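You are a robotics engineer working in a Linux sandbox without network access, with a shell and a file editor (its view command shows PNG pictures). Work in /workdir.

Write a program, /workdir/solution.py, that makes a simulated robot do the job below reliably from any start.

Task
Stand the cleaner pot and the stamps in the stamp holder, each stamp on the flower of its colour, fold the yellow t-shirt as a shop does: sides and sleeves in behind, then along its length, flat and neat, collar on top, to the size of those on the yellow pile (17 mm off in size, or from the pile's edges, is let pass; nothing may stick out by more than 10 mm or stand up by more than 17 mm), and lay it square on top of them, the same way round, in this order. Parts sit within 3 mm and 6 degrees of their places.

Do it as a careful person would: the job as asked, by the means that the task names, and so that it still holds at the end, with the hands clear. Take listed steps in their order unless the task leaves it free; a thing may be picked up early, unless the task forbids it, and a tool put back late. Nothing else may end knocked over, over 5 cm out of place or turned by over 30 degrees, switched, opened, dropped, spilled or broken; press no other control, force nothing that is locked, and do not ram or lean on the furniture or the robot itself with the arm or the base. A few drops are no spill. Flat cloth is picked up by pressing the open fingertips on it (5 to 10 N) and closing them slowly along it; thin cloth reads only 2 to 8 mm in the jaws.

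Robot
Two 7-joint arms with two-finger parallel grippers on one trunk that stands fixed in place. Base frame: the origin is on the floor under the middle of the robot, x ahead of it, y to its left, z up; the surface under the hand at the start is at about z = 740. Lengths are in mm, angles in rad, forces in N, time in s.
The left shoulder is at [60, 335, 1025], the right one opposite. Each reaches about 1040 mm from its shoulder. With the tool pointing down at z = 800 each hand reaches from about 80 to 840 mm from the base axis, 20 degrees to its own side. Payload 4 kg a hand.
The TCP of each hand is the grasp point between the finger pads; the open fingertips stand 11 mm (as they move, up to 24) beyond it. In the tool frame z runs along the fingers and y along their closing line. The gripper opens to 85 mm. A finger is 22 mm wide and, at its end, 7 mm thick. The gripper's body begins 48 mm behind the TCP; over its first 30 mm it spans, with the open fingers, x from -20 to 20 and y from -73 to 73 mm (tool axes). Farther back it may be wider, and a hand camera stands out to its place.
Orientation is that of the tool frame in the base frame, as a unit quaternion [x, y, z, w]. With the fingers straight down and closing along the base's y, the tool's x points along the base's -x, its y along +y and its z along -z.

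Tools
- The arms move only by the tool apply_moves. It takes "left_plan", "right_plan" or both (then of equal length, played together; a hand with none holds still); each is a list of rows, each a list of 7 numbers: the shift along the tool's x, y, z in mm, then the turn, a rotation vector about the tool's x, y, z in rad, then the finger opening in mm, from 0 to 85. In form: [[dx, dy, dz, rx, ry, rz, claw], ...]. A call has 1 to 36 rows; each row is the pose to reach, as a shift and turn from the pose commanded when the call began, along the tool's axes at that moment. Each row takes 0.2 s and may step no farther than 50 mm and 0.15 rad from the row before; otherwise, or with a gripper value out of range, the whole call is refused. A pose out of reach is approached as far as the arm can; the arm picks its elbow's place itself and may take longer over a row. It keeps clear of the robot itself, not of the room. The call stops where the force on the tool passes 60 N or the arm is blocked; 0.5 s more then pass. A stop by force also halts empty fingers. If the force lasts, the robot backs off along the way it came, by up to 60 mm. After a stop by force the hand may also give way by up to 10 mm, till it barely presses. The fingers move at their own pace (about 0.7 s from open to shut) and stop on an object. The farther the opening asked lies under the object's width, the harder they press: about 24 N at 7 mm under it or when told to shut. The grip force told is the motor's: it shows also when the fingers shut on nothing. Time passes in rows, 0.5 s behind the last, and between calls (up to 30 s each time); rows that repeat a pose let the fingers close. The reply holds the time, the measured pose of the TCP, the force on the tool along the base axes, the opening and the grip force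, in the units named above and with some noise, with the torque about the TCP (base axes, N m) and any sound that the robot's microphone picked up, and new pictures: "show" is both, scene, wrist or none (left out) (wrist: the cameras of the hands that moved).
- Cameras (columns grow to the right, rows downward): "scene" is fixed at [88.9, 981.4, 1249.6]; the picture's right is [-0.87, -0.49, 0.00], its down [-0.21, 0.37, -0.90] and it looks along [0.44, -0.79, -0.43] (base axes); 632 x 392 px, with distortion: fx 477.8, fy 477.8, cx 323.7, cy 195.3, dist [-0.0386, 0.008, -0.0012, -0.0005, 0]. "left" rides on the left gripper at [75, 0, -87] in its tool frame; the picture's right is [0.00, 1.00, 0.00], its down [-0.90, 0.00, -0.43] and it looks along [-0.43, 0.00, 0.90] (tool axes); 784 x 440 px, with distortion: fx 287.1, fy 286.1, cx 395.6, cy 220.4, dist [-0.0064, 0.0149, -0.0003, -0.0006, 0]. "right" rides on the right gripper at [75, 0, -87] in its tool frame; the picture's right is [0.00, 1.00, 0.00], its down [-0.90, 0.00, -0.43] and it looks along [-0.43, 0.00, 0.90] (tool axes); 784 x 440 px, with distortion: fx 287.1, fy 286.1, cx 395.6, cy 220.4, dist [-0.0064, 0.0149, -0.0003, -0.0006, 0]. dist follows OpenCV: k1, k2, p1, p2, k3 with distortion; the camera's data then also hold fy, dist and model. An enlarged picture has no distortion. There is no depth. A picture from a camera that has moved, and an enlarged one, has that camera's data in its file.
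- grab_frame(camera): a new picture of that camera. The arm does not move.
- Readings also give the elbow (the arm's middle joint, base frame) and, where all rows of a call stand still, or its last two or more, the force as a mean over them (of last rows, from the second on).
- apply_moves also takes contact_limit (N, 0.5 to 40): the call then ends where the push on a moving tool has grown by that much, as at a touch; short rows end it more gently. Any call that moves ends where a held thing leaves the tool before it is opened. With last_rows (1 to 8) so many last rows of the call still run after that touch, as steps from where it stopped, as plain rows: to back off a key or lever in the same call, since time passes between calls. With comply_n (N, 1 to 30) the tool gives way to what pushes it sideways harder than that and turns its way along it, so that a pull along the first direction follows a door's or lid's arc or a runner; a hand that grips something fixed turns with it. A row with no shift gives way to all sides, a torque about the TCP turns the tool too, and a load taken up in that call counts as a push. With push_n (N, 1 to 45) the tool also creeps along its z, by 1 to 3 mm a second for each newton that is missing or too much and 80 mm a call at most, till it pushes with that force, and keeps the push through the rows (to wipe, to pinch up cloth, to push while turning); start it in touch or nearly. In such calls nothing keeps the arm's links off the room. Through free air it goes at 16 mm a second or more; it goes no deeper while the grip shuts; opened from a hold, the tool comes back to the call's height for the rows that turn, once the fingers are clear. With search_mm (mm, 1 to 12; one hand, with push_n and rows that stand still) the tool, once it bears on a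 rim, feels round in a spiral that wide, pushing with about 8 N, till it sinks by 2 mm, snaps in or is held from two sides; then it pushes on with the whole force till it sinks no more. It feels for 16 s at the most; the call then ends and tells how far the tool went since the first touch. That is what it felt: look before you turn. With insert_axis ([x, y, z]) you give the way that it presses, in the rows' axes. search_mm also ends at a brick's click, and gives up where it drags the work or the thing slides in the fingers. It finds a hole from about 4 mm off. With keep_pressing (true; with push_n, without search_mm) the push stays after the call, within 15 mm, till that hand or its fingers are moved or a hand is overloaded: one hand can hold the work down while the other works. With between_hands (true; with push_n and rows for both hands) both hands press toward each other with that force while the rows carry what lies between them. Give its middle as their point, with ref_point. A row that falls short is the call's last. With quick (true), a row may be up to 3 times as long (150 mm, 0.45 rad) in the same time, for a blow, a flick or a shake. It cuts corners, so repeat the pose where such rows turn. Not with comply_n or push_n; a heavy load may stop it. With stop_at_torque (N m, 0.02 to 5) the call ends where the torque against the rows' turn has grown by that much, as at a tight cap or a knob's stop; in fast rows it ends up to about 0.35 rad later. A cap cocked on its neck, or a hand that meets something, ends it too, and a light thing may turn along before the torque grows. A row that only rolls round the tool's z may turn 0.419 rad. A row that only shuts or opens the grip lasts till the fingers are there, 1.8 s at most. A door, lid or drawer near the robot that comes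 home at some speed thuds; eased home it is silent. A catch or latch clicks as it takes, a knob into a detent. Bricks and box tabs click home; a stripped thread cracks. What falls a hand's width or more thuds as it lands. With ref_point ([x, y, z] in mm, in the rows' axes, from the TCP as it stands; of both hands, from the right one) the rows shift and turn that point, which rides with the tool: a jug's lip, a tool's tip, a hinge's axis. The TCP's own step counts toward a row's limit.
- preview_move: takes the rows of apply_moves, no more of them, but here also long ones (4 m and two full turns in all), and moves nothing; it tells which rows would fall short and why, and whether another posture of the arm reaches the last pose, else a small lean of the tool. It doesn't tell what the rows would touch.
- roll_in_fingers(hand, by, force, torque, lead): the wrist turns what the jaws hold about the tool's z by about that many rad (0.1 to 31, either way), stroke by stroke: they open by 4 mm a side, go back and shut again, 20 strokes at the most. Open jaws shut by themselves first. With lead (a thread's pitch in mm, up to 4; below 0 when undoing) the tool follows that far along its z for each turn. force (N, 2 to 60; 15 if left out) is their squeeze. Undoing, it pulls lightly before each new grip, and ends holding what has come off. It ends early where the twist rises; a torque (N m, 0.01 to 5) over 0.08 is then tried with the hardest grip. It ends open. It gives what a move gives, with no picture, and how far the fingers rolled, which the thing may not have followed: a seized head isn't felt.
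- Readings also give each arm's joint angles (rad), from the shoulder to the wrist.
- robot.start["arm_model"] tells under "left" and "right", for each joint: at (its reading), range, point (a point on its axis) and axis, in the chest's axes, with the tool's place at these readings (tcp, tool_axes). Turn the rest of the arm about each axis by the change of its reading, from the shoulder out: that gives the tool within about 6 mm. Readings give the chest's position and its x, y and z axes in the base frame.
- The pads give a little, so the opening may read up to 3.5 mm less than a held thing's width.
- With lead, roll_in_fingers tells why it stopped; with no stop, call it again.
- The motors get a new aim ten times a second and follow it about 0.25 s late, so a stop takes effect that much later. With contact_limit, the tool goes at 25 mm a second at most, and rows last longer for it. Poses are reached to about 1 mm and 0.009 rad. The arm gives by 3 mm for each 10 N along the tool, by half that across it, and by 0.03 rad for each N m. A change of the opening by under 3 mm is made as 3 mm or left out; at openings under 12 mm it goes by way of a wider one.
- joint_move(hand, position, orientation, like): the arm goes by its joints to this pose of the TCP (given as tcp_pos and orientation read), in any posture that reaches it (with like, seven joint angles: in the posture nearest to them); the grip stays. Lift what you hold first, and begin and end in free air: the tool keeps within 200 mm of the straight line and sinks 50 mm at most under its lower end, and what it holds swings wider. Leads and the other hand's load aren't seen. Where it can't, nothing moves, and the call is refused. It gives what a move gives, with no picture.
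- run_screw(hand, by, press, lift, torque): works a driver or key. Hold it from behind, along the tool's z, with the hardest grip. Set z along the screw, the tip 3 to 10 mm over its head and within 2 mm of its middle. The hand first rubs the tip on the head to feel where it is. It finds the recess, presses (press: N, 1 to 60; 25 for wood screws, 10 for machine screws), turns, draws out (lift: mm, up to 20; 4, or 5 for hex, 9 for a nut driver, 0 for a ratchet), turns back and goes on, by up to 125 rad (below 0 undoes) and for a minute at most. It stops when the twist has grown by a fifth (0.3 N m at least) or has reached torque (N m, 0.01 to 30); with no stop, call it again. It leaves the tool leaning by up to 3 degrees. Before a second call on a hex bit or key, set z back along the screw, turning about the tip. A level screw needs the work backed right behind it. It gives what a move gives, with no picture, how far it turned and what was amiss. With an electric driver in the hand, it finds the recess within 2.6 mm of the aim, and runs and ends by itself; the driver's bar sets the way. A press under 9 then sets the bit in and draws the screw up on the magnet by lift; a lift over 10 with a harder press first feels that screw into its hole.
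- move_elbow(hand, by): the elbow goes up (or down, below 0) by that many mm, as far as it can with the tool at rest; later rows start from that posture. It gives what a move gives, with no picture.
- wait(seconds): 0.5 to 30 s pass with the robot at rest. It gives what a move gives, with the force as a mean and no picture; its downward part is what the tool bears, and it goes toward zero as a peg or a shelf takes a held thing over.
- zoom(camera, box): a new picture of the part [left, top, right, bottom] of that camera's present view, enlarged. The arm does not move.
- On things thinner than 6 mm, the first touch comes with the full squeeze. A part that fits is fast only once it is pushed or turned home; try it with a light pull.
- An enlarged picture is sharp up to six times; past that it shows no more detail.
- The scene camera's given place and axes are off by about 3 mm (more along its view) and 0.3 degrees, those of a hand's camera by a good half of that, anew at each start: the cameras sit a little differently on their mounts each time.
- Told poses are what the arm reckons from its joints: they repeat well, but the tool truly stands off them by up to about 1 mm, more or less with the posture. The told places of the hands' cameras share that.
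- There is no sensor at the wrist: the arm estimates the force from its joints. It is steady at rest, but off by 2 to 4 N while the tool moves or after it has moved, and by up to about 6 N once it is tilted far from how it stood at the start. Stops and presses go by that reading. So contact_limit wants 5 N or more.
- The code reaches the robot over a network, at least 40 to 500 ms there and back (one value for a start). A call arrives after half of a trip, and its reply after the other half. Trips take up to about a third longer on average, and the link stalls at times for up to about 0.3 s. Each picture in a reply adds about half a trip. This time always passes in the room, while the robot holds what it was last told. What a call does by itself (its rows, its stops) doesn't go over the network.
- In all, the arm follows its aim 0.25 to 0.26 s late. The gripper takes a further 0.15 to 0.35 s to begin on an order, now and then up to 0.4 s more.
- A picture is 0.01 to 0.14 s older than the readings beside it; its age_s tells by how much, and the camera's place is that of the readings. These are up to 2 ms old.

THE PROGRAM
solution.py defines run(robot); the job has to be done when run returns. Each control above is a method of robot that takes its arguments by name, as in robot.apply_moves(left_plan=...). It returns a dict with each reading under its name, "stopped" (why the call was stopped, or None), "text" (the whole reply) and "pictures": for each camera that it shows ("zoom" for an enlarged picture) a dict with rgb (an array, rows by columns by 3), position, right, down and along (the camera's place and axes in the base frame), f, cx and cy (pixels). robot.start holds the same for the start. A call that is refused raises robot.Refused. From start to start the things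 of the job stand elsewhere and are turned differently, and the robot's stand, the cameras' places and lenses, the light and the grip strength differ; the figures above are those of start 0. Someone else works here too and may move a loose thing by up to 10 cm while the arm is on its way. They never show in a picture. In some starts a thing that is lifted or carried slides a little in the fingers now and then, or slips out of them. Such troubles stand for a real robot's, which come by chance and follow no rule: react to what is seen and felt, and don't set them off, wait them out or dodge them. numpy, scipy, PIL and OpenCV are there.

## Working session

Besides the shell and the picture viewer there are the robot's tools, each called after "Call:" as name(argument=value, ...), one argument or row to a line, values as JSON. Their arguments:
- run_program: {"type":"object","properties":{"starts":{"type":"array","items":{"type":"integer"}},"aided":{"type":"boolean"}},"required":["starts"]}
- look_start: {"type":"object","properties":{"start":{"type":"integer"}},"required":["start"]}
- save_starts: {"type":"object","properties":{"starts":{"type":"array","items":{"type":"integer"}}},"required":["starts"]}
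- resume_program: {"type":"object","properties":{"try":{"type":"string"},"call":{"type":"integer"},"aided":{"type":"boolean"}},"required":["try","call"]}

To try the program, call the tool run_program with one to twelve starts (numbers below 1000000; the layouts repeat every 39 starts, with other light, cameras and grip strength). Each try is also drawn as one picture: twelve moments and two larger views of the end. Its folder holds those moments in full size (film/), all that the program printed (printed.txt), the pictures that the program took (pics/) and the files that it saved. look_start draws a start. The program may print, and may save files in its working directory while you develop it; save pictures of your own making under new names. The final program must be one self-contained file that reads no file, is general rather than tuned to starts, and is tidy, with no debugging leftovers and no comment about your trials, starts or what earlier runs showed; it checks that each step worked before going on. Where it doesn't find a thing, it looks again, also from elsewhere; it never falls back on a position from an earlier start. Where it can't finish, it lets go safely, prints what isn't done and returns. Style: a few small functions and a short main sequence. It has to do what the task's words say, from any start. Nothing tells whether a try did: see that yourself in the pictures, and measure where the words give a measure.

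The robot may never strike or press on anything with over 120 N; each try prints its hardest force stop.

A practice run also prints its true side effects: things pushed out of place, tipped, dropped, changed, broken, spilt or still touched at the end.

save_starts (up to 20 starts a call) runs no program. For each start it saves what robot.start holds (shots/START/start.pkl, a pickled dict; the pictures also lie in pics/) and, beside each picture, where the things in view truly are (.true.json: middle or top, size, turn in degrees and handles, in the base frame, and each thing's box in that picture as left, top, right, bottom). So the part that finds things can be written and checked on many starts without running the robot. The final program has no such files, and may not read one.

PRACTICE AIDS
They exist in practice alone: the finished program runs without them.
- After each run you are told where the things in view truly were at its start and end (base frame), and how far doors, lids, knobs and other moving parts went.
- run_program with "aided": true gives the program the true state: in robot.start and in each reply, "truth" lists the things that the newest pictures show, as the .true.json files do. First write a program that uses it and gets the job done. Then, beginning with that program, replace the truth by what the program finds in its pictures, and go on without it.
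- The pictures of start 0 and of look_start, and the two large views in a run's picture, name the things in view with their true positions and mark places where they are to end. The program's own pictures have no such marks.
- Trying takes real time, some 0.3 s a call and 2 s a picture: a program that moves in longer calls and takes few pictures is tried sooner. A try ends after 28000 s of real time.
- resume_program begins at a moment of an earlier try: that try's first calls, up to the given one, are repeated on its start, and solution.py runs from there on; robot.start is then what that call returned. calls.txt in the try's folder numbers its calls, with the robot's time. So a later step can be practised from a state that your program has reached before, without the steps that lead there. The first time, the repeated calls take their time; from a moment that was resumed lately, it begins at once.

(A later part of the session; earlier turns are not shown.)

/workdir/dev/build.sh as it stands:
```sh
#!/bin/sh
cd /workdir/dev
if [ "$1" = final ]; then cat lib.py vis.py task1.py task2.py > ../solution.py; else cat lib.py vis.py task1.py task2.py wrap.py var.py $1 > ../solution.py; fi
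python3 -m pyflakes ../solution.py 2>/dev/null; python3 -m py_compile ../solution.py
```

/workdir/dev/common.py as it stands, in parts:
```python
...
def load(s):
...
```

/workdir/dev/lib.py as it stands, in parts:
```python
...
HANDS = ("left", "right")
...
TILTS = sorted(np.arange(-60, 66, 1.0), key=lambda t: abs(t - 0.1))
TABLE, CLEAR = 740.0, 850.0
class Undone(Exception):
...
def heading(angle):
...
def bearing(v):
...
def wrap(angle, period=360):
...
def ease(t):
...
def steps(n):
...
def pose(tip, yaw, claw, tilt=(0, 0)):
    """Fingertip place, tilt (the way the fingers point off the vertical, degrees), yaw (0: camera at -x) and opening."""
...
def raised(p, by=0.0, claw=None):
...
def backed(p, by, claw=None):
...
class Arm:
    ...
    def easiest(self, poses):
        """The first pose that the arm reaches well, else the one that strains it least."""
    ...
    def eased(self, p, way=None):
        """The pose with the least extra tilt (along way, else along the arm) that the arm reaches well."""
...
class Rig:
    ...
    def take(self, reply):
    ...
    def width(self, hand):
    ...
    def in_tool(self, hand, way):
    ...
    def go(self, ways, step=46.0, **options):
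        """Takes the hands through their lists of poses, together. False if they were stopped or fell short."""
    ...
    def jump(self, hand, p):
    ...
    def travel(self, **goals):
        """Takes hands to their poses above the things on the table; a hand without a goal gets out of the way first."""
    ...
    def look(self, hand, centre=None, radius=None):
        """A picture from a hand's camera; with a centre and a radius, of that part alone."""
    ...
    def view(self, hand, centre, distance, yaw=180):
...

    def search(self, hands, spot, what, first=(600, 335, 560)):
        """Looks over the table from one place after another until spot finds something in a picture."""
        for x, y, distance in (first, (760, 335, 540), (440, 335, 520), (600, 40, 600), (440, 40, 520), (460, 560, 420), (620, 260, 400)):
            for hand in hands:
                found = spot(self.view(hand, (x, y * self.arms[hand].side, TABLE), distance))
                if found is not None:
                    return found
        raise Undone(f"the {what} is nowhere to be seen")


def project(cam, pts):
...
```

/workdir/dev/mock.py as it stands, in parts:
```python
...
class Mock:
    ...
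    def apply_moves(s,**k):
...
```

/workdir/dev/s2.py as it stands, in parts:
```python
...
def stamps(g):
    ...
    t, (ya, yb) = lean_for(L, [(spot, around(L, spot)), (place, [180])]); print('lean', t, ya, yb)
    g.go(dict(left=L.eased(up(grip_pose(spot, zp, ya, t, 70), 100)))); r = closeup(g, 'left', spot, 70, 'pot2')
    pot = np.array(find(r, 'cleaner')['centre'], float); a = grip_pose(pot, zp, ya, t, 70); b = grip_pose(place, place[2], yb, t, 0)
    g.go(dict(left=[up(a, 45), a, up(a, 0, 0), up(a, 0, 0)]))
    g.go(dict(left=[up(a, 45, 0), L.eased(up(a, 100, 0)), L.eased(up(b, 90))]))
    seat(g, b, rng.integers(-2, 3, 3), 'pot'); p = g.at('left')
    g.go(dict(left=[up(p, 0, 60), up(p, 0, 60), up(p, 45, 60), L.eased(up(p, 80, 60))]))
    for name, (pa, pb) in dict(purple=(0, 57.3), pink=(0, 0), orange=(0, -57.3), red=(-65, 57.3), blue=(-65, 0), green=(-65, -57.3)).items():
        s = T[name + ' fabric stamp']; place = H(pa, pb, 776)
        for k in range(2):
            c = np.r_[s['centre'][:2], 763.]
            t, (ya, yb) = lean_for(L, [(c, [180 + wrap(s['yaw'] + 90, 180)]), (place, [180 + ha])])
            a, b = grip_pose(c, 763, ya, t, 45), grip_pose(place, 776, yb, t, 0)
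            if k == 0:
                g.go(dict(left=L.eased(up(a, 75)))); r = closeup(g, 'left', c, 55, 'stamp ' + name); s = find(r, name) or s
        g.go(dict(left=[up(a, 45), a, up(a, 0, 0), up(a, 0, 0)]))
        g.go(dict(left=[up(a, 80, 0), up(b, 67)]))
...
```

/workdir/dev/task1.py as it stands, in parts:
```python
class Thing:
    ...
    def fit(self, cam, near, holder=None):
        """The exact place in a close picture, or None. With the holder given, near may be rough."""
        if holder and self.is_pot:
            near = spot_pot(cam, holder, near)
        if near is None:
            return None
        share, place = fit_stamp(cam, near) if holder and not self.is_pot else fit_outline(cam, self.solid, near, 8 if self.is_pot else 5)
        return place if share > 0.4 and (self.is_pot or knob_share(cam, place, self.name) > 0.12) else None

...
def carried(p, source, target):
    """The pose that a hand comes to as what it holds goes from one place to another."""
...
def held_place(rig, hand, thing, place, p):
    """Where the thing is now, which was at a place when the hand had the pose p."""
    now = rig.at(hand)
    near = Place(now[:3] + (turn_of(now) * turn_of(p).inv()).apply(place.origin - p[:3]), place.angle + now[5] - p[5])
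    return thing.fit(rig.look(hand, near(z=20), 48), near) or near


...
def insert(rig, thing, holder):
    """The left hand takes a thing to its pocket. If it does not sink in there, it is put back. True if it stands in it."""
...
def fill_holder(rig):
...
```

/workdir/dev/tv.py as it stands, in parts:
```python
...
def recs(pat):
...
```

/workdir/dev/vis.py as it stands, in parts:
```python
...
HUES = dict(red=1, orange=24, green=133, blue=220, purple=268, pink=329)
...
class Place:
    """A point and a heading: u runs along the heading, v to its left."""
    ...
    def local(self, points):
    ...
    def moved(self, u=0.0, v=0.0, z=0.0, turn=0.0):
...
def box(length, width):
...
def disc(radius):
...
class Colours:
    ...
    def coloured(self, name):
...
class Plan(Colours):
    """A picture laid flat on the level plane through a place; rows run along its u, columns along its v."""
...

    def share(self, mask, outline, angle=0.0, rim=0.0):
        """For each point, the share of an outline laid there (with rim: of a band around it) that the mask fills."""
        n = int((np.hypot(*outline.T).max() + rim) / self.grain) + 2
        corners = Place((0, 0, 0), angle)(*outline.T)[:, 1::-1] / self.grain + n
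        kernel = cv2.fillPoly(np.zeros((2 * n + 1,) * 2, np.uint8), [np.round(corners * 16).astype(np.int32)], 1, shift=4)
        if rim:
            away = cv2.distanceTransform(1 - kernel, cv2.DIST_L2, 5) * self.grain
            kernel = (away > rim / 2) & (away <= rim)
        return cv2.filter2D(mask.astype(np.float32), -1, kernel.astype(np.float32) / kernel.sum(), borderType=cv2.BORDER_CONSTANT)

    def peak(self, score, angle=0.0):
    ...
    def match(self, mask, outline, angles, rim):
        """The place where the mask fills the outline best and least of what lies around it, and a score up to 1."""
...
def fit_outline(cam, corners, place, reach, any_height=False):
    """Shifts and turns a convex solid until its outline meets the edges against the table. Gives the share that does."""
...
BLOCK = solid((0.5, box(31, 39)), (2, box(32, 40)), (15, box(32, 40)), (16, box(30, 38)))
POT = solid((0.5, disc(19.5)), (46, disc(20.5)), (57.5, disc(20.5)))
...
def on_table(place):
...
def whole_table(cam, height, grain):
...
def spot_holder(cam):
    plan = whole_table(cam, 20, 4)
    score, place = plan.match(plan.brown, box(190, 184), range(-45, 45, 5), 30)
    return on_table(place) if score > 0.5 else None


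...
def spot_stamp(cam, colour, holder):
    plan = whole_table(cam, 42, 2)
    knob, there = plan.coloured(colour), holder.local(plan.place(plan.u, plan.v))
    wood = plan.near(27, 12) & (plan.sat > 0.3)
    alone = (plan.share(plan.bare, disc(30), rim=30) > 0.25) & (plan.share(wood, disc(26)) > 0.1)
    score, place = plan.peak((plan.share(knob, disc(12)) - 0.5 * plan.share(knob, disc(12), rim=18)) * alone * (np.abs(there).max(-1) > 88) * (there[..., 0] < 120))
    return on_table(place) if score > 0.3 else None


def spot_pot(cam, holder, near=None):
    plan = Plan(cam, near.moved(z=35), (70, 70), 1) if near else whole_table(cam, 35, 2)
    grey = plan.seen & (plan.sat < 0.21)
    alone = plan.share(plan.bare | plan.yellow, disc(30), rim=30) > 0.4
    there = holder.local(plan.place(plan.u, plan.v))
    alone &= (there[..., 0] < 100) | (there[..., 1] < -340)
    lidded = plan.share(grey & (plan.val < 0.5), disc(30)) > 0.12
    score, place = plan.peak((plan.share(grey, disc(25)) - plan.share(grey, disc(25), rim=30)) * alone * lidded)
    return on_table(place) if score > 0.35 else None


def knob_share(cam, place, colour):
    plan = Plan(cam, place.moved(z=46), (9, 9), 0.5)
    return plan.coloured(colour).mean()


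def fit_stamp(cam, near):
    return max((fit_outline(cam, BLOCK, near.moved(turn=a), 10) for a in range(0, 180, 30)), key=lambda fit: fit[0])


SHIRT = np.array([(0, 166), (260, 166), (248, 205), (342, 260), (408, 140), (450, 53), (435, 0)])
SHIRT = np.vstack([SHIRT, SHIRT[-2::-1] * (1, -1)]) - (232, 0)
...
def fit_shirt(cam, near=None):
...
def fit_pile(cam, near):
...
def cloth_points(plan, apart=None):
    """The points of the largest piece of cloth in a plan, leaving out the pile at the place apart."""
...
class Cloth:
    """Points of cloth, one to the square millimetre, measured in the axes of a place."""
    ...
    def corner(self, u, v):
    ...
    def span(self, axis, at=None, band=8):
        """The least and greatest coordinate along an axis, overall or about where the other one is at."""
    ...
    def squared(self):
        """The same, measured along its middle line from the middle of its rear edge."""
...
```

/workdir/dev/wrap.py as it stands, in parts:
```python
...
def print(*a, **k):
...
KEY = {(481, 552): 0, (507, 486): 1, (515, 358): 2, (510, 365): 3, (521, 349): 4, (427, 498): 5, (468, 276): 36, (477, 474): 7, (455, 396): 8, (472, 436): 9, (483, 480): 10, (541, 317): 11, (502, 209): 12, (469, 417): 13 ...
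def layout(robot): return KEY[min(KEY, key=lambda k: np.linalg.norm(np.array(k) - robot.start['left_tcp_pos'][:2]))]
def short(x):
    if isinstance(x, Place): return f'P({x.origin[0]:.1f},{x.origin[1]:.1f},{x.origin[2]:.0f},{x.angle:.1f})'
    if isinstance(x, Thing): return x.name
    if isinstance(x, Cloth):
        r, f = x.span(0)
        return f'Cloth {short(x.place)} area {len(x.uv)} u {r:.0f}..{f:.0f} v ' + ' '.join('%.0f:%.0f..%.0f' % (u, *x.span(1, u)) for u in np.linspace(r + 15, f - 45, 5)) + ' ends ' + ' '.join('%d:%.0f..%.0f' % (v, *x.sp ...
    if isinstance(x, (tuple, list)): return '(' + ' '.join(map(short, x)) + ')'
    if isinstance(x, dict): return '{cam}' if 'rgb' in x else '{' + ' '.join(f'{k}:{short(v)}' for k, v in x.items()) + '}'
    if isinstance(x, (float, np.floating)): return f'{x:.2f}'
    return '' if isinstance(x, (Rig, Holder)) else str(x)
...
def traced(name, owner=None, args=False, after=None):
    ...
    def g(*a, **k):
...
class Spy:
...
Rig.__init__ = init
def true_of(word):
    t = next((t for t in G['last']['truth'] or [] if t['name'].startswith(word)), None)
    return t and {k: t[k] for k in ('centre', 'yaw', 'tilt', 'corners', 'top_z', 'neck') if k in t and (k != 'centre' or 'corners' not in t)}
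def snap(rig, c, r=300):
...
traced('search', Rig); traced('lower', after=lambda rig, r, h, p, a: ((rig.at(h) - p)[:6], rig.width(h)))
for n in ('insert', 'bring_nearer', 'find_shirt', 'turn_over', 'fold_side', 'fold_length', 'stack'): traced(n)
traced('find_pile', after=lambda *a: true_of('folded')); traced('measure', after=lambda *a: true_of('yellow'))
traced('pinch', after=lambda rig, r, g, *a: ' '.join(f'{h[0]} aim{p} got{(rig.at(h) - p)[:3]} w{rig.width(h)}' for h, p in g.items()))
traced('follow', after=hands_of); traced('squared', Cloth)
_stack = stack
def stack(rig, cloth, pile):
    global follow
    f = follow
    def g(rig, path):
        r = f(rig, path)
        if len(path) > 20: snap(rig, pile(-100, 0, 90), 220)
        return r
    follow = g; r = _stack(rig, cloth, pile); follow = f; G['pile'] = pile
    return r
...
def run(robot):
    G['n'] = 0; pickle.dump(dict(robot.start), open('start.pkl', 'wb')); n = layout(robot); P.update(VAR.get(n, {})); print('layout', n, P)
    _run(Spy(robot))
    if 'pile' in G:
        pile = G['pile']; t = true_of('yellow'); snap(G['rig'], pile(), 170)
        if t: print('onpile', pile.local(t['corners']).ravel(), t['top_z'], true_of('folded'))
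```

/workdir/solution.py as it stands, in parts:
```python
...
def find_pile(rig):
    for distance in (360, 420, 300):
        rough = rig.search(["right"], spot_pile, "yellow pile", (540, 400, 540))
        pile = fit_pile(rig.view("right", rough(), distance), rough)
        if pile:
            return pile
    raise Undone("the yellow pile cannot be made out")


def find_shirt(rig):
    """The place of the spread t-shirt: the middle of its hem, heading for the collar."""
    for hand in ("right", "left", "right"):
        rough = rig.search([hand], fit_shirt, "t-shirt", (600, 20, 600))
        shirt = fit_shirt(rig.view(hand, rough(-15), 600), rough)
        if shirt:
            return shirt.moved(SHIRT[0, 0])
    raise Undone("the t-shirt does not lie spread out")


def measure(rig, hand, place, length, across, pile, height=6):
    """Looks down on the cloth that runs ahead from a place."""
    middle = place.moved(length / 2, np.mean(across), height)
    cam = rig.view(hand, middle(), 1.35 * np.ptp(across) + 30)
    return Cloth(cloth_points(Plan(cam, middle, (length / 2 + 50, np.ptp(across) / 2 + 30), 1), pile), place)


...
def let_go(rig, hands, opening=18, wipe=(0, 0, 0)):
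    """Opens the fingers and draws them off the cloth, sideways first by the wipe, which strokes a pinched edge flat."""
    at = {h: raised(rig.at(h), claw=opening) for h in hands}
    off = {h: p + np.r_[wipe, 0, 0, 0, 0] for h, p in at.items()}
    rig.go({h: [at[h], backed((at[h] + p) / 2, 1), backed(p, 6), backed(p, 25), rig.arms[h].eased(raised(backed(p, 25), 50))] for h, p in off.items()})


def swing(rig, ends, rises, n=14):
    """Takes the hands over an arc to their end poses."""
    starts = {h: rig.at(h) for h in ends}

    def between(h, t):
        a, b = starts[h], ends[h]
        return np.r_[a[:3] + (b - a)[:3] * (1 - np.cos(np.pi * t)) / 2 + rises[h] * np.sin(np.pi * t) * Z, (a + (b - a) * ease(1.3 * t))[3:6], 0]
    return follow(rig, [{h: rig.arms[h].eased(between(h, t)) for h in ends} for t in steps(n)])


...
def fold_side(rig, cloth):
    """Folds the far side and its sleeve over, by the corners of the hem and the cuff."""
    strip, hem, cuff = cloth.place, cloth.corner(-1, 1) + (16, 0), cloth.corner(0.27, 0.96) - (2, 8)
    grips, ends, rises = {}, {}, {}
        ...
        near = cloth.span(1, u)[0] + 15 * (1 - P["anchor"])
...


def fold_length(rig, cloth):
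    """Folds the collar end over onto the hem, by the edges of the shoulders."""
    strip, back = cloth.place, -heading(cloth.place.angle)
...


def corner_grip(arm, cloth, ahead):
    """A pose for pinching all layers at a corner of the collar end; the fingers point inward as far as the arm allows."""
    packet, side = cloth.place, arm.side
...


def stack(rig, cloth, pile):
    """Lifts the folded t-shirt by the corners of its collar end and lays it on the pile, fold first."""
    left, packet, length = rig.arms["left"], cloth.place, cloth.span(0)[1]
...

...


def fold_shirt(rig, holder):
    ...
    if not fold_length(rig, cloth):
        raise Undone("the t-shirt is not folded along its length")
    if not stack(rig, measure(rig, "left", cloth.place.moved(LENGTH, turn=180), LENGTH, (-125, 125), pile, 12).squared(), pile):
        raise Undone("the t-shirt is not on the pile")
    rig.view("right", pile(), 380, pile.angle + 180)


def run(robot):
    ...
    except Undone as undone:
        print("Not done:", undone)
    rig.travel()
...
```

View /workdir/viz/s.png

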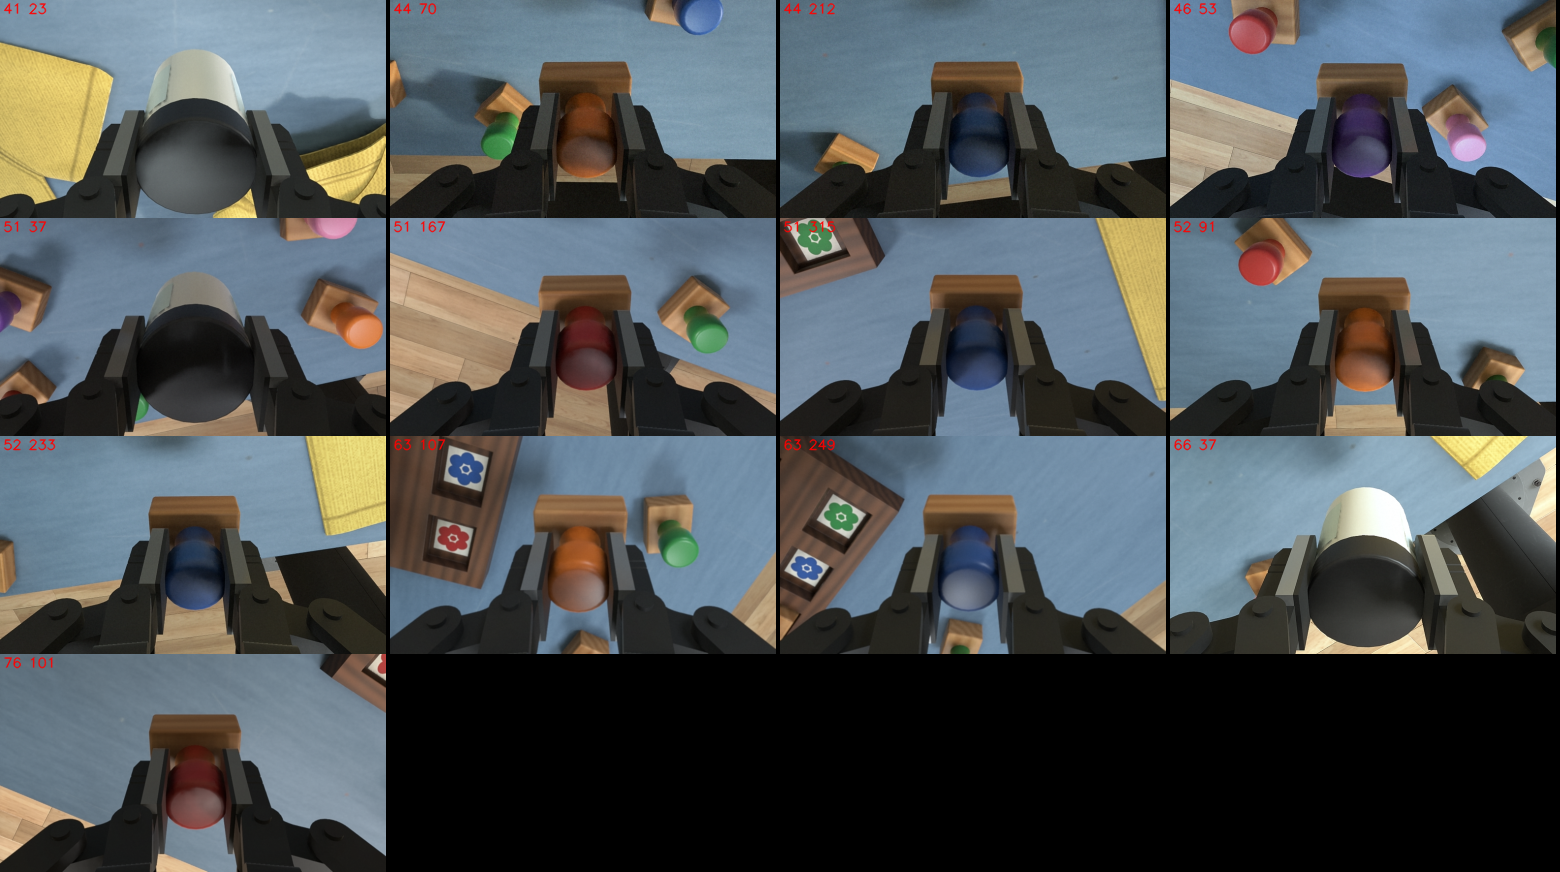

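```bash
cd /workdir; python3 - <<'E'
v=open('dev/vis.py').read()
v=v.replace('''    def share(self, mask''','''    def table(self):
        """The table top with all that stands on it."""
        _, parts, sizes, _ = cv2.connectedComponentsWithStats(cv2.morphologyEx(self.bare.astype(np.uint8), cv2.MORPH_OPEN, np.ones((5, 5))))
        sizes = np.r_[0, sizes[1:, cv2.CC_STAT_AREA]]
        points, top = cv2.findNonZero((sizes > 0.15 * sizes.max()).astype(np.uint8)[parts]), np.zeros(parts.shape, np.uint8)
        return top > 0 if points is None else cv2.fillConvexPoly(top, cv2.convexHull(points), 1) > 0

    def share(self, mask''')
v=v.replace('''plan.match(plan.brown, box(190, 184)''','''plan.match(plan.brown & plan.table(), box(190, 184)''')
a=v.index('def spot_pot('); b=v.index('def fit_stamp(')
v=v[:a]+'''def spot_pot(cam, holder, near=None):
    plan = Plan(cam, near.moved(z=55), (80, 80), 1) if near else whole_table(cam, 55, 2)
    lid, there = plan.seen & (plan.sat < 0.19) & (plan.val < 0.5), holder.local(plan.place(plan.u, plan.v))
    alone = (plan.share(plan.bare | plan.yellow, disc(25), rim=36) > 0.4) & ((there[..., 0] < 100) | (there[..., 1] < -300))
    score, place = plan.peak((plan.share(lid, disc(20)) - plan.share(lid, disc(20), rim=20)) * alone * (plan.share(plan.table(), disc(20)) > 0.5))
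    return on_table(place) if score > 0.55 else None


def knob_colour(cam, place):
    plan = Plan(cam, place.moved(z=44), (13, 13), 0.5)
    inside = np.hypot(plan.u, plan.v) < 12
    shares = {c: plan.coloured(c)[inside].mean() for c in HUES}
    return max(shares, key=shares.get) if max(shares.values()) > 0.05 else None


'''+v[b:]
v=v.replace('''* alone * (np.abs(there).max(-1) > 88) * (there[..., 0] < 120))''','''* alone * (np.abs(there).max(-1) > 105) * (there[..., 0] < 120))''')
open('dev/vis.py','w').write(v)
t=open('dev/task1.py').read()
t=t.replace('''(self.is_pot or knob_share(cam, place, self.name) > 0.12)''','''(self.is_pot or knob_colour(cam, place) == self.name)''')
t=t.replace('''    return thing.fit(rig.look(hand, near(z=20), 48), near) or near
''','''    share, fitted = fit_outline(rig.look(hand, near(z=15), 40), thing.solid, near, 4)
    return fitted if share > 0.15 else near
''')
open('dev/task1.py','w').write(t)
s=open('dev/lib.py').read().replace('first=(600, 335, 560)','first=(630, 335, 580)')
open('dev/lib.py','w').write(s)
E
cat > dev/t6.py <<'E'
exec(open('/workdir/dev/tv.py').read())
import collections
E=collections.defaultdict(list); H={}; held=collections.defaultdict(list)
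for d,r in recs(sys.argv[1]):
    c,T,tag=r['cam'],r['T'],r['tag']
    if 'holder' in T: H[d]=Place(np.r_[T['holder']['centre'][:2],740])
    def vis(t,z): m=project(c,np.r_[t['centre'][:2],z]); return 25<m[0]<760 and 15<m[1]<240 and abs(t['centre'][1]-c['position'][1])<560
    def add(k,p,t,z,tol=15):
        ok=t and vis(t,z)
        if p and t and np.linalg.norm(p.origin[:2]-t['centre'][:2])<tol: E[k].append(p.origin[:2]-t['centre'][:2])
        elif p: print('FALSE',d,r.get('n'),k,short(p),t and t['centre'])
        elif ok: print('MISS',d,r.get('n'),k,t['centre'])
    short=lambda p:p.origin[:2]
    if (tag=='survey' or tag.endswith('search')) and r.get('n',0)<200:
        if r['hand']=='left': add('holder',spot_holder(c),T.get('holder'),760,25)
        if d in H:
            free=lambda t: t and t['centre'][2]<772 and t['tilt']==0 and t or None
            add('pot',spot_pot(c,H[d]),free(T.get('cleaner')),790)
            if r['hand']=='left' and (r.get('n',0)%4==0):
                for col in HUES: add('stamp '+col[:0],spot_stamp(c,col,H[d]),free(T.get(col)),790)
    if tag.endswith('pick') or tag in('pot','pot2') or tag.startswith('stamp'):
        near=[(k,t) for k,t in T.items() if (k in HUES or k=='cleaner') and t['tilt']==0 and np.abs(project(c,t['centre'])-np.array(c['rgb'].shape[1::-1])/2).max()<60]
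        for k,t in near[:1]:
            P_=Place(np.r_[t['centre'][:2],740],t['yaw']+90)
            if k=='cleaner':
                p=spot_pot(c,H.get(d,Place((3000,3000,0))),P_.moved(9,-8))
                if p is None: print('MISS near pot',d,r.get('n'))
                else: s,p=fit_outline(c,POT,p,8); E['pot near'].append(np.r_[p.origin[:2]-t['centre'][:2],s*100])
            elif knob_colour(c,P_)!=k: print('KNOB',d,r.get('n'),k,knob_colour(c,P_))
            else: E['knob'].append([1])
    if tag.endswith('held_place'):
        a=r['at']; pot=r['width']>35
        if np.hypot(*a[3:5])<1.5:
            n=Place(a[:3]-(32 if pot else 23)*Z,a[5]-180); s,p=fit_outline(c,POT if pot else BLOCK,n,4); held[d,r['hand'],pot].append(np.r_[n.local(p.origin),p.angle-n.angle,s*100])
for k,v in E.items(): v=np.array(v); print(k,len(v),'mean',v.mean(0),'sd',v.std(0),'min',v.min(0),'max',v.max(0))
np.set_printoptions(precision=2)
for k,v in held.items(): v=np.array(v); print(k,len(v),v.mean(0),v.std(0),v[:,3].min())
E
time python3 dev/t6.py '01[345]*'
```

```text
FALSE 014_start23 None holder [770.  251.2] None
FALSE 015_start39 6 holder [626. 399.] None
FALSE 015_start41 6 holder [570.  295.4] None
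FALSE 015_start41 45 holder [566.  295.7] None
FALSE 015_start41 61 holder [570.  299.1] None
FALSE 015_start41 81 holder [570.  298.1] None
FALSE 015_start41 85 holder [570.  298.2] None
FALSE 015_start41 89 holder [570.  295.4] None
FALSE 015_start44 6 holder [574.  449.9] None
FALSE 015_start44 30 holder [574.  447.1] None
FALSE 015_start44 46 holder [574.  447.5] None
FALSE 015_start44 62 holder [570.  450.6] None
FALSE 015_start44 78 holder [570.  446.7] None
FALSE 015_start44 98 holder [574.  449.7] None
FALSE 015_start44 120 holder [574.  449.1] None
FALSE 015_start44 138 holder [574.  447.5] None
FALSE 015_start44 158 holder [574.  450.9] None
FALSE 015_start44 180 holder [574.  448.1] None
FALSE 015_start46 6 holder [578.  399.6] None
FALSE 015_start46 45 holder [578.  398.8] None
FALSE 015_start46 61 holder [578.  399.1] None
FALSE 015_start46 77 holder [578.  398.3] None
FALSE 015_start46 97 holder [578.  399.7] None
FALSE 015_start46 119 holder [578.  399.5] None
FALSE 015_start46 137 holder [570.  399.2] None
FALSE 015_start46 155 holder [570.  399.2] None
FALSE 015_start46 159 holder [570.  401.8] None
FALSE 015_start46 171 holder [562.  400.5] None
FALSE 015_start46 177 holder [570.  398.9] None
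FALSE 015_start46 177 pot [636.  418.9] None
FALSE 015_start46 180 pot [634.  408.5] None
FALSE 015_start46 183 holder [558.  395.8] None
FALSE 015_start46 189 holder [546.  400.1] [571.0, 400.0, 751.0]
FALSE 015_start46 193 holder [570.  400.6] None
FALSE 015_start51 6 holder [722.  246.6] None
MISS near pot 015_start51 19
FALSE 015_start51 45 holder [722. 246.] None
FALSE 015_start51 61 holder [722.  247.2] None
FALSE 015_start51 81 holder [722.  245.2] None
FALSE 015_start51 103 holder [722.  245.8] None
FALSE 015_start51 125 holder [722.  245.6] None
FALSE 015_start51 143 holder [718.  244.8] None
FALSE 015_start51 159 holder [722.  246.4] None
FALSE 015_start51 179 holder [722.  246.1] None
FALSE 015_start52 6 holder [670.  397.5] None
FALSE 015_start52 45 holder [670.  396.8] None
FALSE 015_start52 61 holder [670.  396.2] None
FALSE 015_start52 77 holder [670.  396.9] None
FALSE 015_start52 83 holder [670.  398.9] None
FALSE 015_start52 99 holder [670.  399.6] None
FALSE 015_start52 115 holder [670.  398.8] None
FALSE 015_start52 135 holder [670.  397.2] None
FALSE 015_start52 157 holder [670.  396.3] None
FALSE 015_start52 179 holder [670.  399.4] None
FALSE 015_start54 6 holder [666.  347.9] None
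FALSE 015_start62 6 holder [758. 246.] None
FALSE 015_start62 10 holder [766.  246.6] None
FALSE 015_start62 14 holder [766.  246.4] None
FALSE 015_start63 6 holder [726. 300.] None
MISS near pot 015_start63 19
FALSE 015_start63 45 holder [726.  298.1] None
FALSE 015_start63 61 holder [726.  298.3] None
FALSE 015_start63 77 holder [726.  299.2] None
FALSE 015_start63 97 holder [726.  300.3] None
FALSE 015_start63 119 holder [726.  298.5] None
FALSE 015_start63 141 holder [726.  298.3] None
FALSE 015_start63 159 holder [718.  306.6] None
FALSE 015_start63 179 holder [718.  303.7] None
FALSE 015_start66 6 holder [682.  253.9] None
FALSE 015_start66 45 holder [678. 251.] None
FALSE 015_start66 61 holder [678.  251.9] None
FALSE 015_start66 65 holder [678.  251.6] None
FALSE 015_start66 69 holder [678. 254.] None
FALSE 015_start66 73 holder [678.  251.6] None
FALSE 015_start66 77 holder [682.  251.6] None
FALSE 015_start66 81 holder [678. 252.] None
FALSE 015_start66 85 holder [678.  250.8] None
FALSE 015_start66 89 holder [678.  254.4] None
FALSE 015_start70 6 holder [626.  399.7] None
FALSE 015_start76 6 holder [726. 453.] None
FALSE 015_start76 45 holder [726.  453.3] None
FALSE 015_start76 61 holder [718.  446.6] None
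FALSE 015_start76 77 holder [722.  453.9] None
FALSE 015_start76 93 holder [722.  447.1] None
FALSE 015_start76 109 holder [718.  453.4] None
FALSE 015_start76 125 holder [722.  449.4] None
FALSE 015_start76 145 holder [722.  446.6] None
FALSE 015_start76 167 holder [722.  445.9] None
FALSE 015_start76 190 pot [788.  471.2] None
holder 17 mean [-1.4 -0.7] sd [3.  1.6] min [-7.  -4.1] max [3.  1.7]
stamp  68 mean [-0.6  0.5] sd [2.4 1.5] min [-5.  -2.6] max [4.  4.3]
pot 43 mean [-0.7 -0.1] sd [2.1 2. ] min [-7.  -4.2] max [3.  4.6]
pot near 56 mean [ 0.3 -0.5 90. ] sd [ 1.3  1.5 10.1] min [-3.2 -3.2 58.1] max [  3.2   2.5 100. ]
knob 247 mean [1.] sd [0.] min [1] max [1]
('015_start41', 'right', True) 1 [ -0.61  -1.75 -57.41  38.12] [0. 0. 0. 0.] 38.125
('015_start41', 'left', True) 1 [ 0.08 -0.29  2.42 63.12] [0. 0. 0. 0.] 63.125
('015_start41', 'left', False) 1 [-0.97 -0.65 -0.06 41.25] [0. 0. 0. 0.] 41.25
('015_start44', 'left', False) 14 [-0.56 -1.22  0.26 47.32] [0.41 0.38 0.21 2.88] 43.75
('015_start46', 'right', True) 1 [ 0.2  -0.43 26.01 51.88] [0. 0. 0. 0.] 51.87500000000001
('015_start46', 'left', True) 1 [ 0.24  0.59  5.36 46.25] [0. 0. 0. 0.] 46.25
('015_start46', 'left', False) 5 [ 0.32  0.52 -0.25 52.  ] [0.33 0.56 0.2  3.22] 48.125
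('015_start51', 'left', False) 16 [-0.22 -1.39  0.12 46.72] [0.51 0.41 0.31 4.64] 35.625
('015_start52', 'left', True) 1 [ 0.19 -0.66 -2.33 45.62] [0. 0. 0. 0.] 45.625
('015_start52', 'left', False) 11 [-0.1  -0.37  0.08 50.  ] [0.59 0.32 0.3  3.81] 43.125
('015_start63', 'left', False) 16 [ 0.03  0.96 -0.15 53.44] [0.63 0.46 0.52 3.53] 45.0
('015_start66', 'left', True) 1 [-0.36 -0.39 20.7  44.38] [0. 0. 0. 0.] 44.375
('015_start66', 'left', False) 1 [ 0.04 -1.17  0.14 41.88] [0. 0. 0. 0.] 41.875
('015_start76', 'left', False) 8 [-0.1  -1.57  0.29 48.67] [0.6  0.24 0.33 3.78] 41.875
real	0m48.646s
user	0m46.917s
sys	0m2.544s
```

```bash
cd /workdir; cat > dev/task2.py <<'E'


FIRST_FOLD, WIDTH, LENGTH = 99, 186, 218
P = dict(wipe2=12, open2=36, wipe=20, force4=8, k3=0, k4=0)
PINCH3 = [(8, 40, 0, 1), (14, 36, 0, 1), (8, 40, 0, 0), (4, 46, 0, 1)]
PINCH4 = [("v", 10, 48, 15), ("v", 18, 44, 6), ("u", 12, 46, 6), ("v", 8, 60, 12)]


def find_pile(rig):
    for distance in (360, 420, 300):
        rough = rig.search(["right"], spot_pile, "yellow pile", (540, 400, 540))
        pile = fit_pile(rig.view("right", rough(), distance), rough)
        if pile:
            return pile
    raise Undone("the yellow pile cannot be made out")


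def find_shirt(rig):
    """The place of the spread t-shirt: the middle of its hem, heading for the collar."""
    for hand in ("right", "left", "right"):
        rough = rig.search([hand], fit_shirt, "t-shirt", (600, 20, 600))
        shirt = fit_shirt(rig.view(hand, rough(-15), 600), rough)
        if shirt:
            return shirt.moved(SHIRT[0, 0])
    raise Undone("the t-shirt does not lie spread out")


def measure(rig, hand, place, length, across, pile, height=6):
    """Looks down on the cloth that runs ahead from a place."""
    middle = place.moved(length / 2, np.mean(across), height)
    cam = rig.view(hand, middle(), 1.35 * np.ptp(across) + 30)
    return Cloth(cloth_points(Plan(cam, middle, (length / 2 + 50, np.ptp(across) / 2 + 30), 1), pile), place)


def follow(rig, path):
    return rig.go({h: [poses[h] for poses in path] for h in path[0]})


def pinch(rig, grips, inward=None, least=1.5, force=7, over=8):
    """Presses the open fingertips on the cloth and closes them; at an edge, the inner finger stays where it is. Lets go if it holds too little."""
    rig.travel(**{h: rig.arms[h].eased(backed(p, 80)) for h, p in grips.items()})
    if rig.go({h: [backed(p, over + by) for by in (30, 10, 0)] for h, p in grips.items()}):
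        plans = {}
        for h, p in grips.items():
            sweep = np.sign(rig.in_tool(h, inward[h])[1]) if inward else 0
            closing = [(p[6] - w, w if w >= 12 else 0) for w in np.r_[np.arange(p[6] - 4, 0, -4), 0, 0, 0]]
            plans[h + "_plan"] = [[0, sweep * shut / 2, 0, 0, 0, 0, float(w)] for shut, w in [(0, p[6])] * (4 + over // 5) + closing]
        reply = rig.take(rig.robot.apply_moves(push_n=force, **plans))
        rig.claw.update(dict.fromkeys(grips, 0))
        if reply["stopped"]:
            rig.go({h: [rig.at(h)] * 2 for h in grips})
        if holds(rig, grips, least):
            return True
    let_go(rig, grips, 26)
    return False


def holds(rig, hands, least):
    return min(rig.width(h) for h in hands) >= least


def let_go(rig, hands, opening=18, wipe=(0, 0, 0)):
    """Opens the fingers and draws them off the cloth, sideways first by the wipe, which strokes a pinched edge flat."""
    at = {h: raised(rig.at(h), claw=opening) for h in hands}
    off = {h: p + np.r_[wipe, 0, 0, 0, 0] for h, p in at.items()}
    rig.go({h: [at[h], backed((at[h] + p) / 2, 1), backed(p, 6), backed(p, 25), rig.arms[h].eased(raised(backed(p, 25), 50))] for h, p in off.items()})


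def swing(rig, ends, rises, n=14):
    """Takes the hands over an arc to their end poses."""
    starts = {h: rig.at(h) for h in ends}

    def between(h, t):
        a, b = starts[h], ends[h]
        return np.r_[a[:3] + (b - a)[:3] * (1 - np.cos(np.pi * t)) / 2 + rises[h] * np.sin(np.pi * t) * Z, (a + (b - a) * ease(1.3 * t))[3:6], 0]
    return follow(rig, [{h: rig.arms[h].eased(between(h, t)) for h in ends} for t in steps(n)])


def between(a, b, t):
    return Place(a() + (b() - a()) * t, a.angle + (b.angle - a.angle) * t)


def bar(rig, middle, lean=0, claw=0, way=None):
    """Poses for the hands at the two ends of the t-shirt's length, closing across it."""
    along, tilt = heading(middle.angle), lean * heading(middle.angle + 90)
    right = rig.arms["right"].eased(pose(middle(182), middle.angle + 180, claw, tilt), way)
    aside = max(right[3:5] @ along[:2] - 25, 0) * along
    return dict(left=rig.arms["left"].eased(pose(middle(-182), middle.angle + 180, claw, tilt + aside), way), right=right)


def lay_face_down(rig, line, body, strip):
    """Lifts the t-shirt, held along its first fold, till it hangs, and lays it out face down with that side and sleeve on its back."""
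    a, b = line.moved(0, 60 * body, 385), strip.moved(214, 275, 385)
    path = [bar(rig, line.moved(0, 60 * body * ease(t), 4 + 381 * ease(0.1 + 0.9 * t))) for t in steps(12)]
    path += [bar(rig, between(a, b, t), 35 * t) for t in ease(steps(18))]
    down = [(275, 385)] * 3 + [(277, 367), (275, 353), (267, 340), (249, 325), (224, 305)] + [(224 - 295 * t, 305 - 289 * t) for t in steps(12)] + [(-91, 12)]
    follow(rig, path + [bar(rig, strip.moved(214, v, z), 35) for v, z in down])
    let_go(rig, HANDS)


def turn_over(rig, strip):
    for _ in range(3):
        line = find_shirt(rig).moved(216, FIRST_FOLD)
        if pinch(rig, bar(rig, line, claw=30, way=heading(line.angle))):
            return lay_face_down(rig, line, -1, strip)
    raise Undone("the t-shirt cannot be picked up")


def lay_again(rig, cloth, strip):
    """Takes the t-shirt up by its first fold, so that it hangs out smooth, and lays it out anew."""
    rear = cloth.corner(-1, -1)[0]
    a, b = (strip(u, cloth.span(1, u)[0] + 12) for u in (rear + 30, rear + 385))
    line = Place((a + b) / 2 + 4 * heading(strip.angle), bearing(b - a))
    if pinch(rig, bar(rig, line, claw=40, way=heading(line.angle)), dict.fromkeys(HANDS, heading(line.angle + 90)), over=14):
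        lay_face_down(rig, line.moved(0, 16), 1, strip)


def lies_flat(cloth):
    """Whether the t-shirt lies with one side folded and the other spread out."""
    near, hem, cuff = cloth.corner(-1, -1), cloth.corner(-1, 1), cloth.corner(0.27, 0.96)
    widths = [np.ptp(cloth.span(1, near[0] + u)) for u in (25, 110, 200)]
    return np.abs(np.r_[hem - near - (0, 255), cuff - near - (330, 340)]).max() < 25 and np.ptp(widths) < 14


def is_strip(cloth):
    """Whether the cloth is a straight strip as wide as the shirts on the pile."""
    edges = np.array([cloth.span(1, u) for u in np.linspace(15, cloth.span(0)[1] - 45, 12)])
    return np.abs(edges - (-WIDTH / 2, WIDTH / 2)).max() < 9


def fold_side(rig, cloth):
    """Folds the far side and its sleeve over, by the corners of the hem and the cuff."""
    strip, back = cloth.place, -heading(cloth.place.angle + 90)
    corners = cloth.corner(-1, 1) + (16, -3), cloth.corner(0.27, 0.96) - (2, 9)
    grips, ends, rises = {}, {}, {}
    for h, (u, v), yaw, claw, bend, z in zip(HANDS, corners, (strip.angle + 180, strip.angle + 344), (36, P["open2"]), (24, 34), (12, 18)):
        near = cloth.span(1, u)[0]
        grips[h] = rig.arms[h].eased(pose(strip(u, v), yaw, claw), heading(yaw + 180))
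        ends[h] = pose(strip(u, 2 * (near + WIDTH) + bend - v + claw / 2 - 18, z), yaw, 0, -40 * back)
        rises[h] = 0.8 * (v - near - WIDTH)
    if not pinch(rig, grips, dict.fromkeys(HANDS, back)):
        return False
    swing(rig, ends, rises)
    let_go(rig, HANDS, wipe=P["wipe2"] * back)
    return True


def fold_sides(rig, strip, pile):
    turn_over(rig, strip)
    for _ in range(4):
        cloth = measure(rig, "right", strip, 450, (-110, 260), pile)
        if lies_flat(cloth):
            if not fold_side(rig, cloth):
                continue
            cloth = measure(rig, "right", strip, 450, (-125, 125), pile)
            if is_strip(cloth.squared()):
                return cloth.squared()
        lay_again(rig, cloth, strip)
    raise Undone("the t-shirt's sides are not folded neatly")


def fold_length(rig, cloth, attempt):
    """Folds the collar end over onto the hem, by the edges of the shoulders."""
    strip, back = cloth.place, -heading(cloth.place.angle)
    forward, collar = heading(strip.angle + 90), cloth.span(0)[1]
    inset, claw, roll, anchor = PINCH3[(attempt + P["k3"]) % 4]
    grips, ends = {}, {}
    for h, v, lean in zip(HANDS, (-75, 75), (14, 0)):
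        u = cloth.span(0, v, 4)[1] - inset
        grips[h] = rig.arms[h].eased(pose(strip(u, v), strip.angle + 270, claw, lean * forward + roll * back), forward)
        ends[h] = rig.arms[h].eased(pose(strip(2 * (collar - LENGTH) - 37 - (u - claw / 2), v, 22), strip.angle + 270, 0, lean * forward))
    ends["left"][3] = max(ends["left"][3], ends["right"][3] + 12)
    if not pinch(rig, grips, dict.fromkeys(HANDS, back) if anchor else None, 2, over=18):
        return False
    swing(rig, ends, dict.fromkeys(HANDS, 80), 18)
    let_go(rig, HANDS, 24, P["wipe"] * back)
    return True


def corner_grip(arm, cloth, hem, ahead, attempt):
    """A pose for pinching all layers at a corner of the collar end; the fingers point inward as far as the arm allows."""
    packet, side = cloth.place, arm.side
    way, inset, claw, most = PINCH4[(attempt + P["k4"]) % 4]
    front, inward = heading(packet.angle), -side * heading(packet.angle + 90)
    u = min(cloth.corner(1, side)[0], hem) - 15
    if way == "v":
        tip, yaw, roll, free = packet(u, cloth.span(1, u)[int(side > 0)] - side * inset), packet.angle + 180, inward, front
    else:
        tip, yaw, roll, free = packet(u + 15 - inset, cloth.span(1, u)[int(side > 0)] - side * 18), packet.angle + 90, -front, inward * side
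        ahead = 20 * (side > 0)
    poses = (pose(tip + 5 * Z, yaw, claw, r * roll + (ahead + lean) * free) for most_lean in (16, 24, 32, 45) for r in np.arange(most, -4, -3) for lean in TILTS[:2 * most_lean:3])
    return arm.easiest(poses), roll


def stack(rig, cloth, hem, pile, attempt):
    """Lifts the folded t-shirt by the corners of its collar end and lays it on the pile, fold first."""
    left, packet, length = rig.arms["left"], cloth.place, cloth.span(0)[1]
    goal = pile.moved(-length / 2 - 2)
    reach = goal(length - 42, WIDTH / 2 - 28) - left.shoulder
    short = max(np.linalg.norm(reach[:2]) - 930, 0) * heading(pile.angle - 45)
    lean = left.eased(pose(left.shoulder + reach - short, 180, 0))[3:5] @ heading(pile.angle)[:2]
    grips = {h: corner_grip(rig.arms[h], cloth, packet.local(hem)[0], min(lean, 15) * (h == "left"), attempt) for h in HANDS}
    if not pinch(rig, {h: g[0] for h, g in grips.items()}, {h: g[1] for h, g in grips.items()}, 5.5 - attempt // 3 * 3, P["force4"], 28):
        return False
    held, goal = {h: rig.at(h) for h in HANDS}, Place(goal() - short, goal.angle)
    hang = np.mean([packet.local(p[:3])[0] for p in held.values()])

    def hands(fold, u, z):
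        return {h: rig.arms[h].eased(carried(p, packet, fold.moved(u - hang, 0, z))) for h, p in held.items()}
    a, b = packet.moved(15, 0, hang + 60), goal.moved(5, 0, hang + 30)
    path = [hands(packet, 15 + (hang - 15) * np.cos(t * np.pi / 2), (hang + 60) * np.sin(t * np.pi / 2)) for t in steps(9)]
    path += [hands(between(a, b, t), 0, 0) for t in np.r_[ease(steps(20)), 1, 1]]
    path += [hands(goal, 5 + (hang - 5) * np.sin(t * np.pi / 2) ** 1.3, 8 + (hang - 15) * abs(np.cos(t * np.pi / 2)) ** 1.3) for t in steps(12)]
    if follow(rig, path[:31]) and follow(rig, path[31:]) and short.any():
        let_go(rig, ["left"], 26)
        p = raised(rig.at("right"), 4)
        rig.go({"right": [rig.arms["right"].eased(p + np.r_[short * t, 0, 0, 0, 0]) for t in steps(8)]})
    let_go(rig, [h for h in HANDS if rig.claw[h] == 0], 26)
    return True


def fold_shirt(rig, holder):
    pile = find_pile(rig)
    room = holder(0, -92)[1] - 45, pile()[1] + 585
    strip = Place((max(480, holder()[0] - 195), min(room[0], max(room[1], 190)), TABLE), -90)
    cloth = fold_sides(rig, strip, pile)
    for attempt in range(4):
        if fold_length(rig, cloth, attempt):
            break
        cloth = measure(rig, "right", strip, 450, (-125, 125), pile).squared()
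    else:
        raise Undone("the t-shirt is not folded along its length")
    for attempt in range(4):
        if stack(rig, measure(rig, "left", cloth.place.moved(200, turn=180), LENGTH, (-125, 125), pile, 12).squared(), cloth.place(), pile, attempt):
            break
    else:
        raise Undone("the t-shirt is not on the pile")
    rig.view("right", pile(), 380, pile.angle + 180)


def run(robot):
    rig = Rig(robot)
    try:
        for hand, arm in rig.arms.items():
            rig.jump(hand, arm.parked)
        fold_shirt(rig, fill_holder(rig))
    except Undone as undone:
        print("Not done:", undone)
    rig.travel()
E
python3 - <<'E'
import sys; sys.path.insert(0,'/workdir/dev')
from common import load
K={}
for n in range(39):
    d,T=load(n); k=next((T[c+' fabric stamp']['centre'][:2] for c in ('red',) if c+' fabric stamp' in T),None); K[n]=k
w=open('/workdir/dev/wrap.py').read()
a=w.index('KEY = {'); b=w.index('def short(')
w=w[:a]+'KEY = '+repr({tuple(map(int,v)):k for k,v in K.items() if v})+'''
def layout(robot):
    t = next((t for t in robot.start.get('truth') or [] if t['name'].startswith('red')), None)
    return KEY[min(KEY, key=lambda k: np.linalg.norm(np.array(k) - t['centre'][:2]))] if t else -1
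'''+w[b:]
w=w.replace("for n in ('insert', 'bring_nearer', 'find_shirt', 'turn_over', 'fold_side', 'fold_length', 'stack'): traced(n)","for n in ('insert', 'bring_nearer', 'find_shirt', 'lies_flat', 'is_strip', 'lay_again', 'held_place'): traced(n)")
a=w.index("traced('pinch'"); b=w.index("traced('follow'")
w=w[:a]+'''_pinch = pinch
def pinch(rig, grips, *a, **k): G['grips'] = grips; return _pinch(rig, grips, *a, **k)
traced('holds', after=lambda rig, *a: ' '.join(f'{h[0]} aim{p[3:]} got{(rig.at(h) - p)[:3]} w{rig.width(h)}' for h, p in G['grips'].items()))
'''+w[b:]
w=w.replace("def stack(rig, cloth, pile):","def stack(rig, cloth, hem, pile, attempt):").replace("r = _stack(rig, cloth, pile)","r = _stack(rig, cloth, hem, pile, attempt)")
w=w.replace("""    return t and {k: t[k] for k in ('centre', 'yaw', 'tilt', 'corners', 'top_z', 'neck') if k in t and (k != 'centre' or 'corners' not in t)}""","""    return t and (t if full else [t[k] for k in (('top_z',) if 'corners' in t else ('centre', 'yaw', 'tilt'))])""").replace("def true_of(word):","def true_of(word, full=False):").replace("t = true_of('yellow'); snap","t = true_of('yellow', True); snap")
w=w.replace("print('onpile', pile.local(t['corners']).ravel(), t['top_z'], true_of('folded'))","print('onpile', pile.local(t['corners']).ravel(), 'neck', pile.local(t['neck']), t['top_z'], true_of('folded'))")
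w=w.replace("traced('squared', Cloth)","")
w=w.replace("""    if isinstance(x, Cloth):
""","""    if isinstance(x, Cloth):
        if x.span(1)[1] < 180: x = x.squared()
""")
open('/workdir/dev/wrap.py','w').write(w); print([k for k,v in K.items() if not v])
E
cat > dev/var.py <<'E'
VAR = {n: dict(k3=i % 4, k4=(i + i // 4) % 4, wipe2=(12, 0)[i % 2], open2=(36, 36, 28)[i % 3], wipe=(20, 20, 10)[i // 4]) for i, n in enumerate((0, 5, 7, 2, 13, 15, 23, 24, 37, 31, 12, 27))}
E
python3 dev/mock.py 0 5 23 12 37; dev/build.sh
```

```text
[]
0 (576, 1) [ 490. -423.] t 322 {'measure/view/travel..near': 13, 'stack/pinch/travel..near': 18, 'stack/pinch..near': 13, 'stack/pinch/let_go..near': 13}
5 (526, 51) [ 414. -280.] t 305 {'fold_length/swing..near': 15, 'fold_length/let_go..near': 18, 'measure/view/travel..near': 92, 'stack/pinch/travel..near': 98, 'stack/pinch..near': 91, 'stack/pinch/let_go..near': 90, 'stack..near': 6, 'stack/let_go..near': 6, 'view/travel..near': 1}
23 (726, -149) [ 656. -569.] t 327 {'measure/view/travel..near': 14, 'stack/pinch/travel..near': 13, 'stack/pinch..near': 12, 'stack/pinch/let_go..near': 12}
12 (676, -149) [ 596. -529.] t 330 {'measure/view/travel..near': 10, 'stack/pinch..near': 2, 'stack/pinch/let_go..near': 2}
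37 (676, 51) [ 564. -310.] t 327 {'fold_sides/turn_over/pinch/travel..near': 6, 'fold_length/swing..near': 12, 'fold_length/let_go..near': 14, 'measure/view/travel..near': 65, 'stack/pinch/travel..near': 66, 'stack/pinch..near': 64, 'stack/pinch/let_go..near': 63}
```

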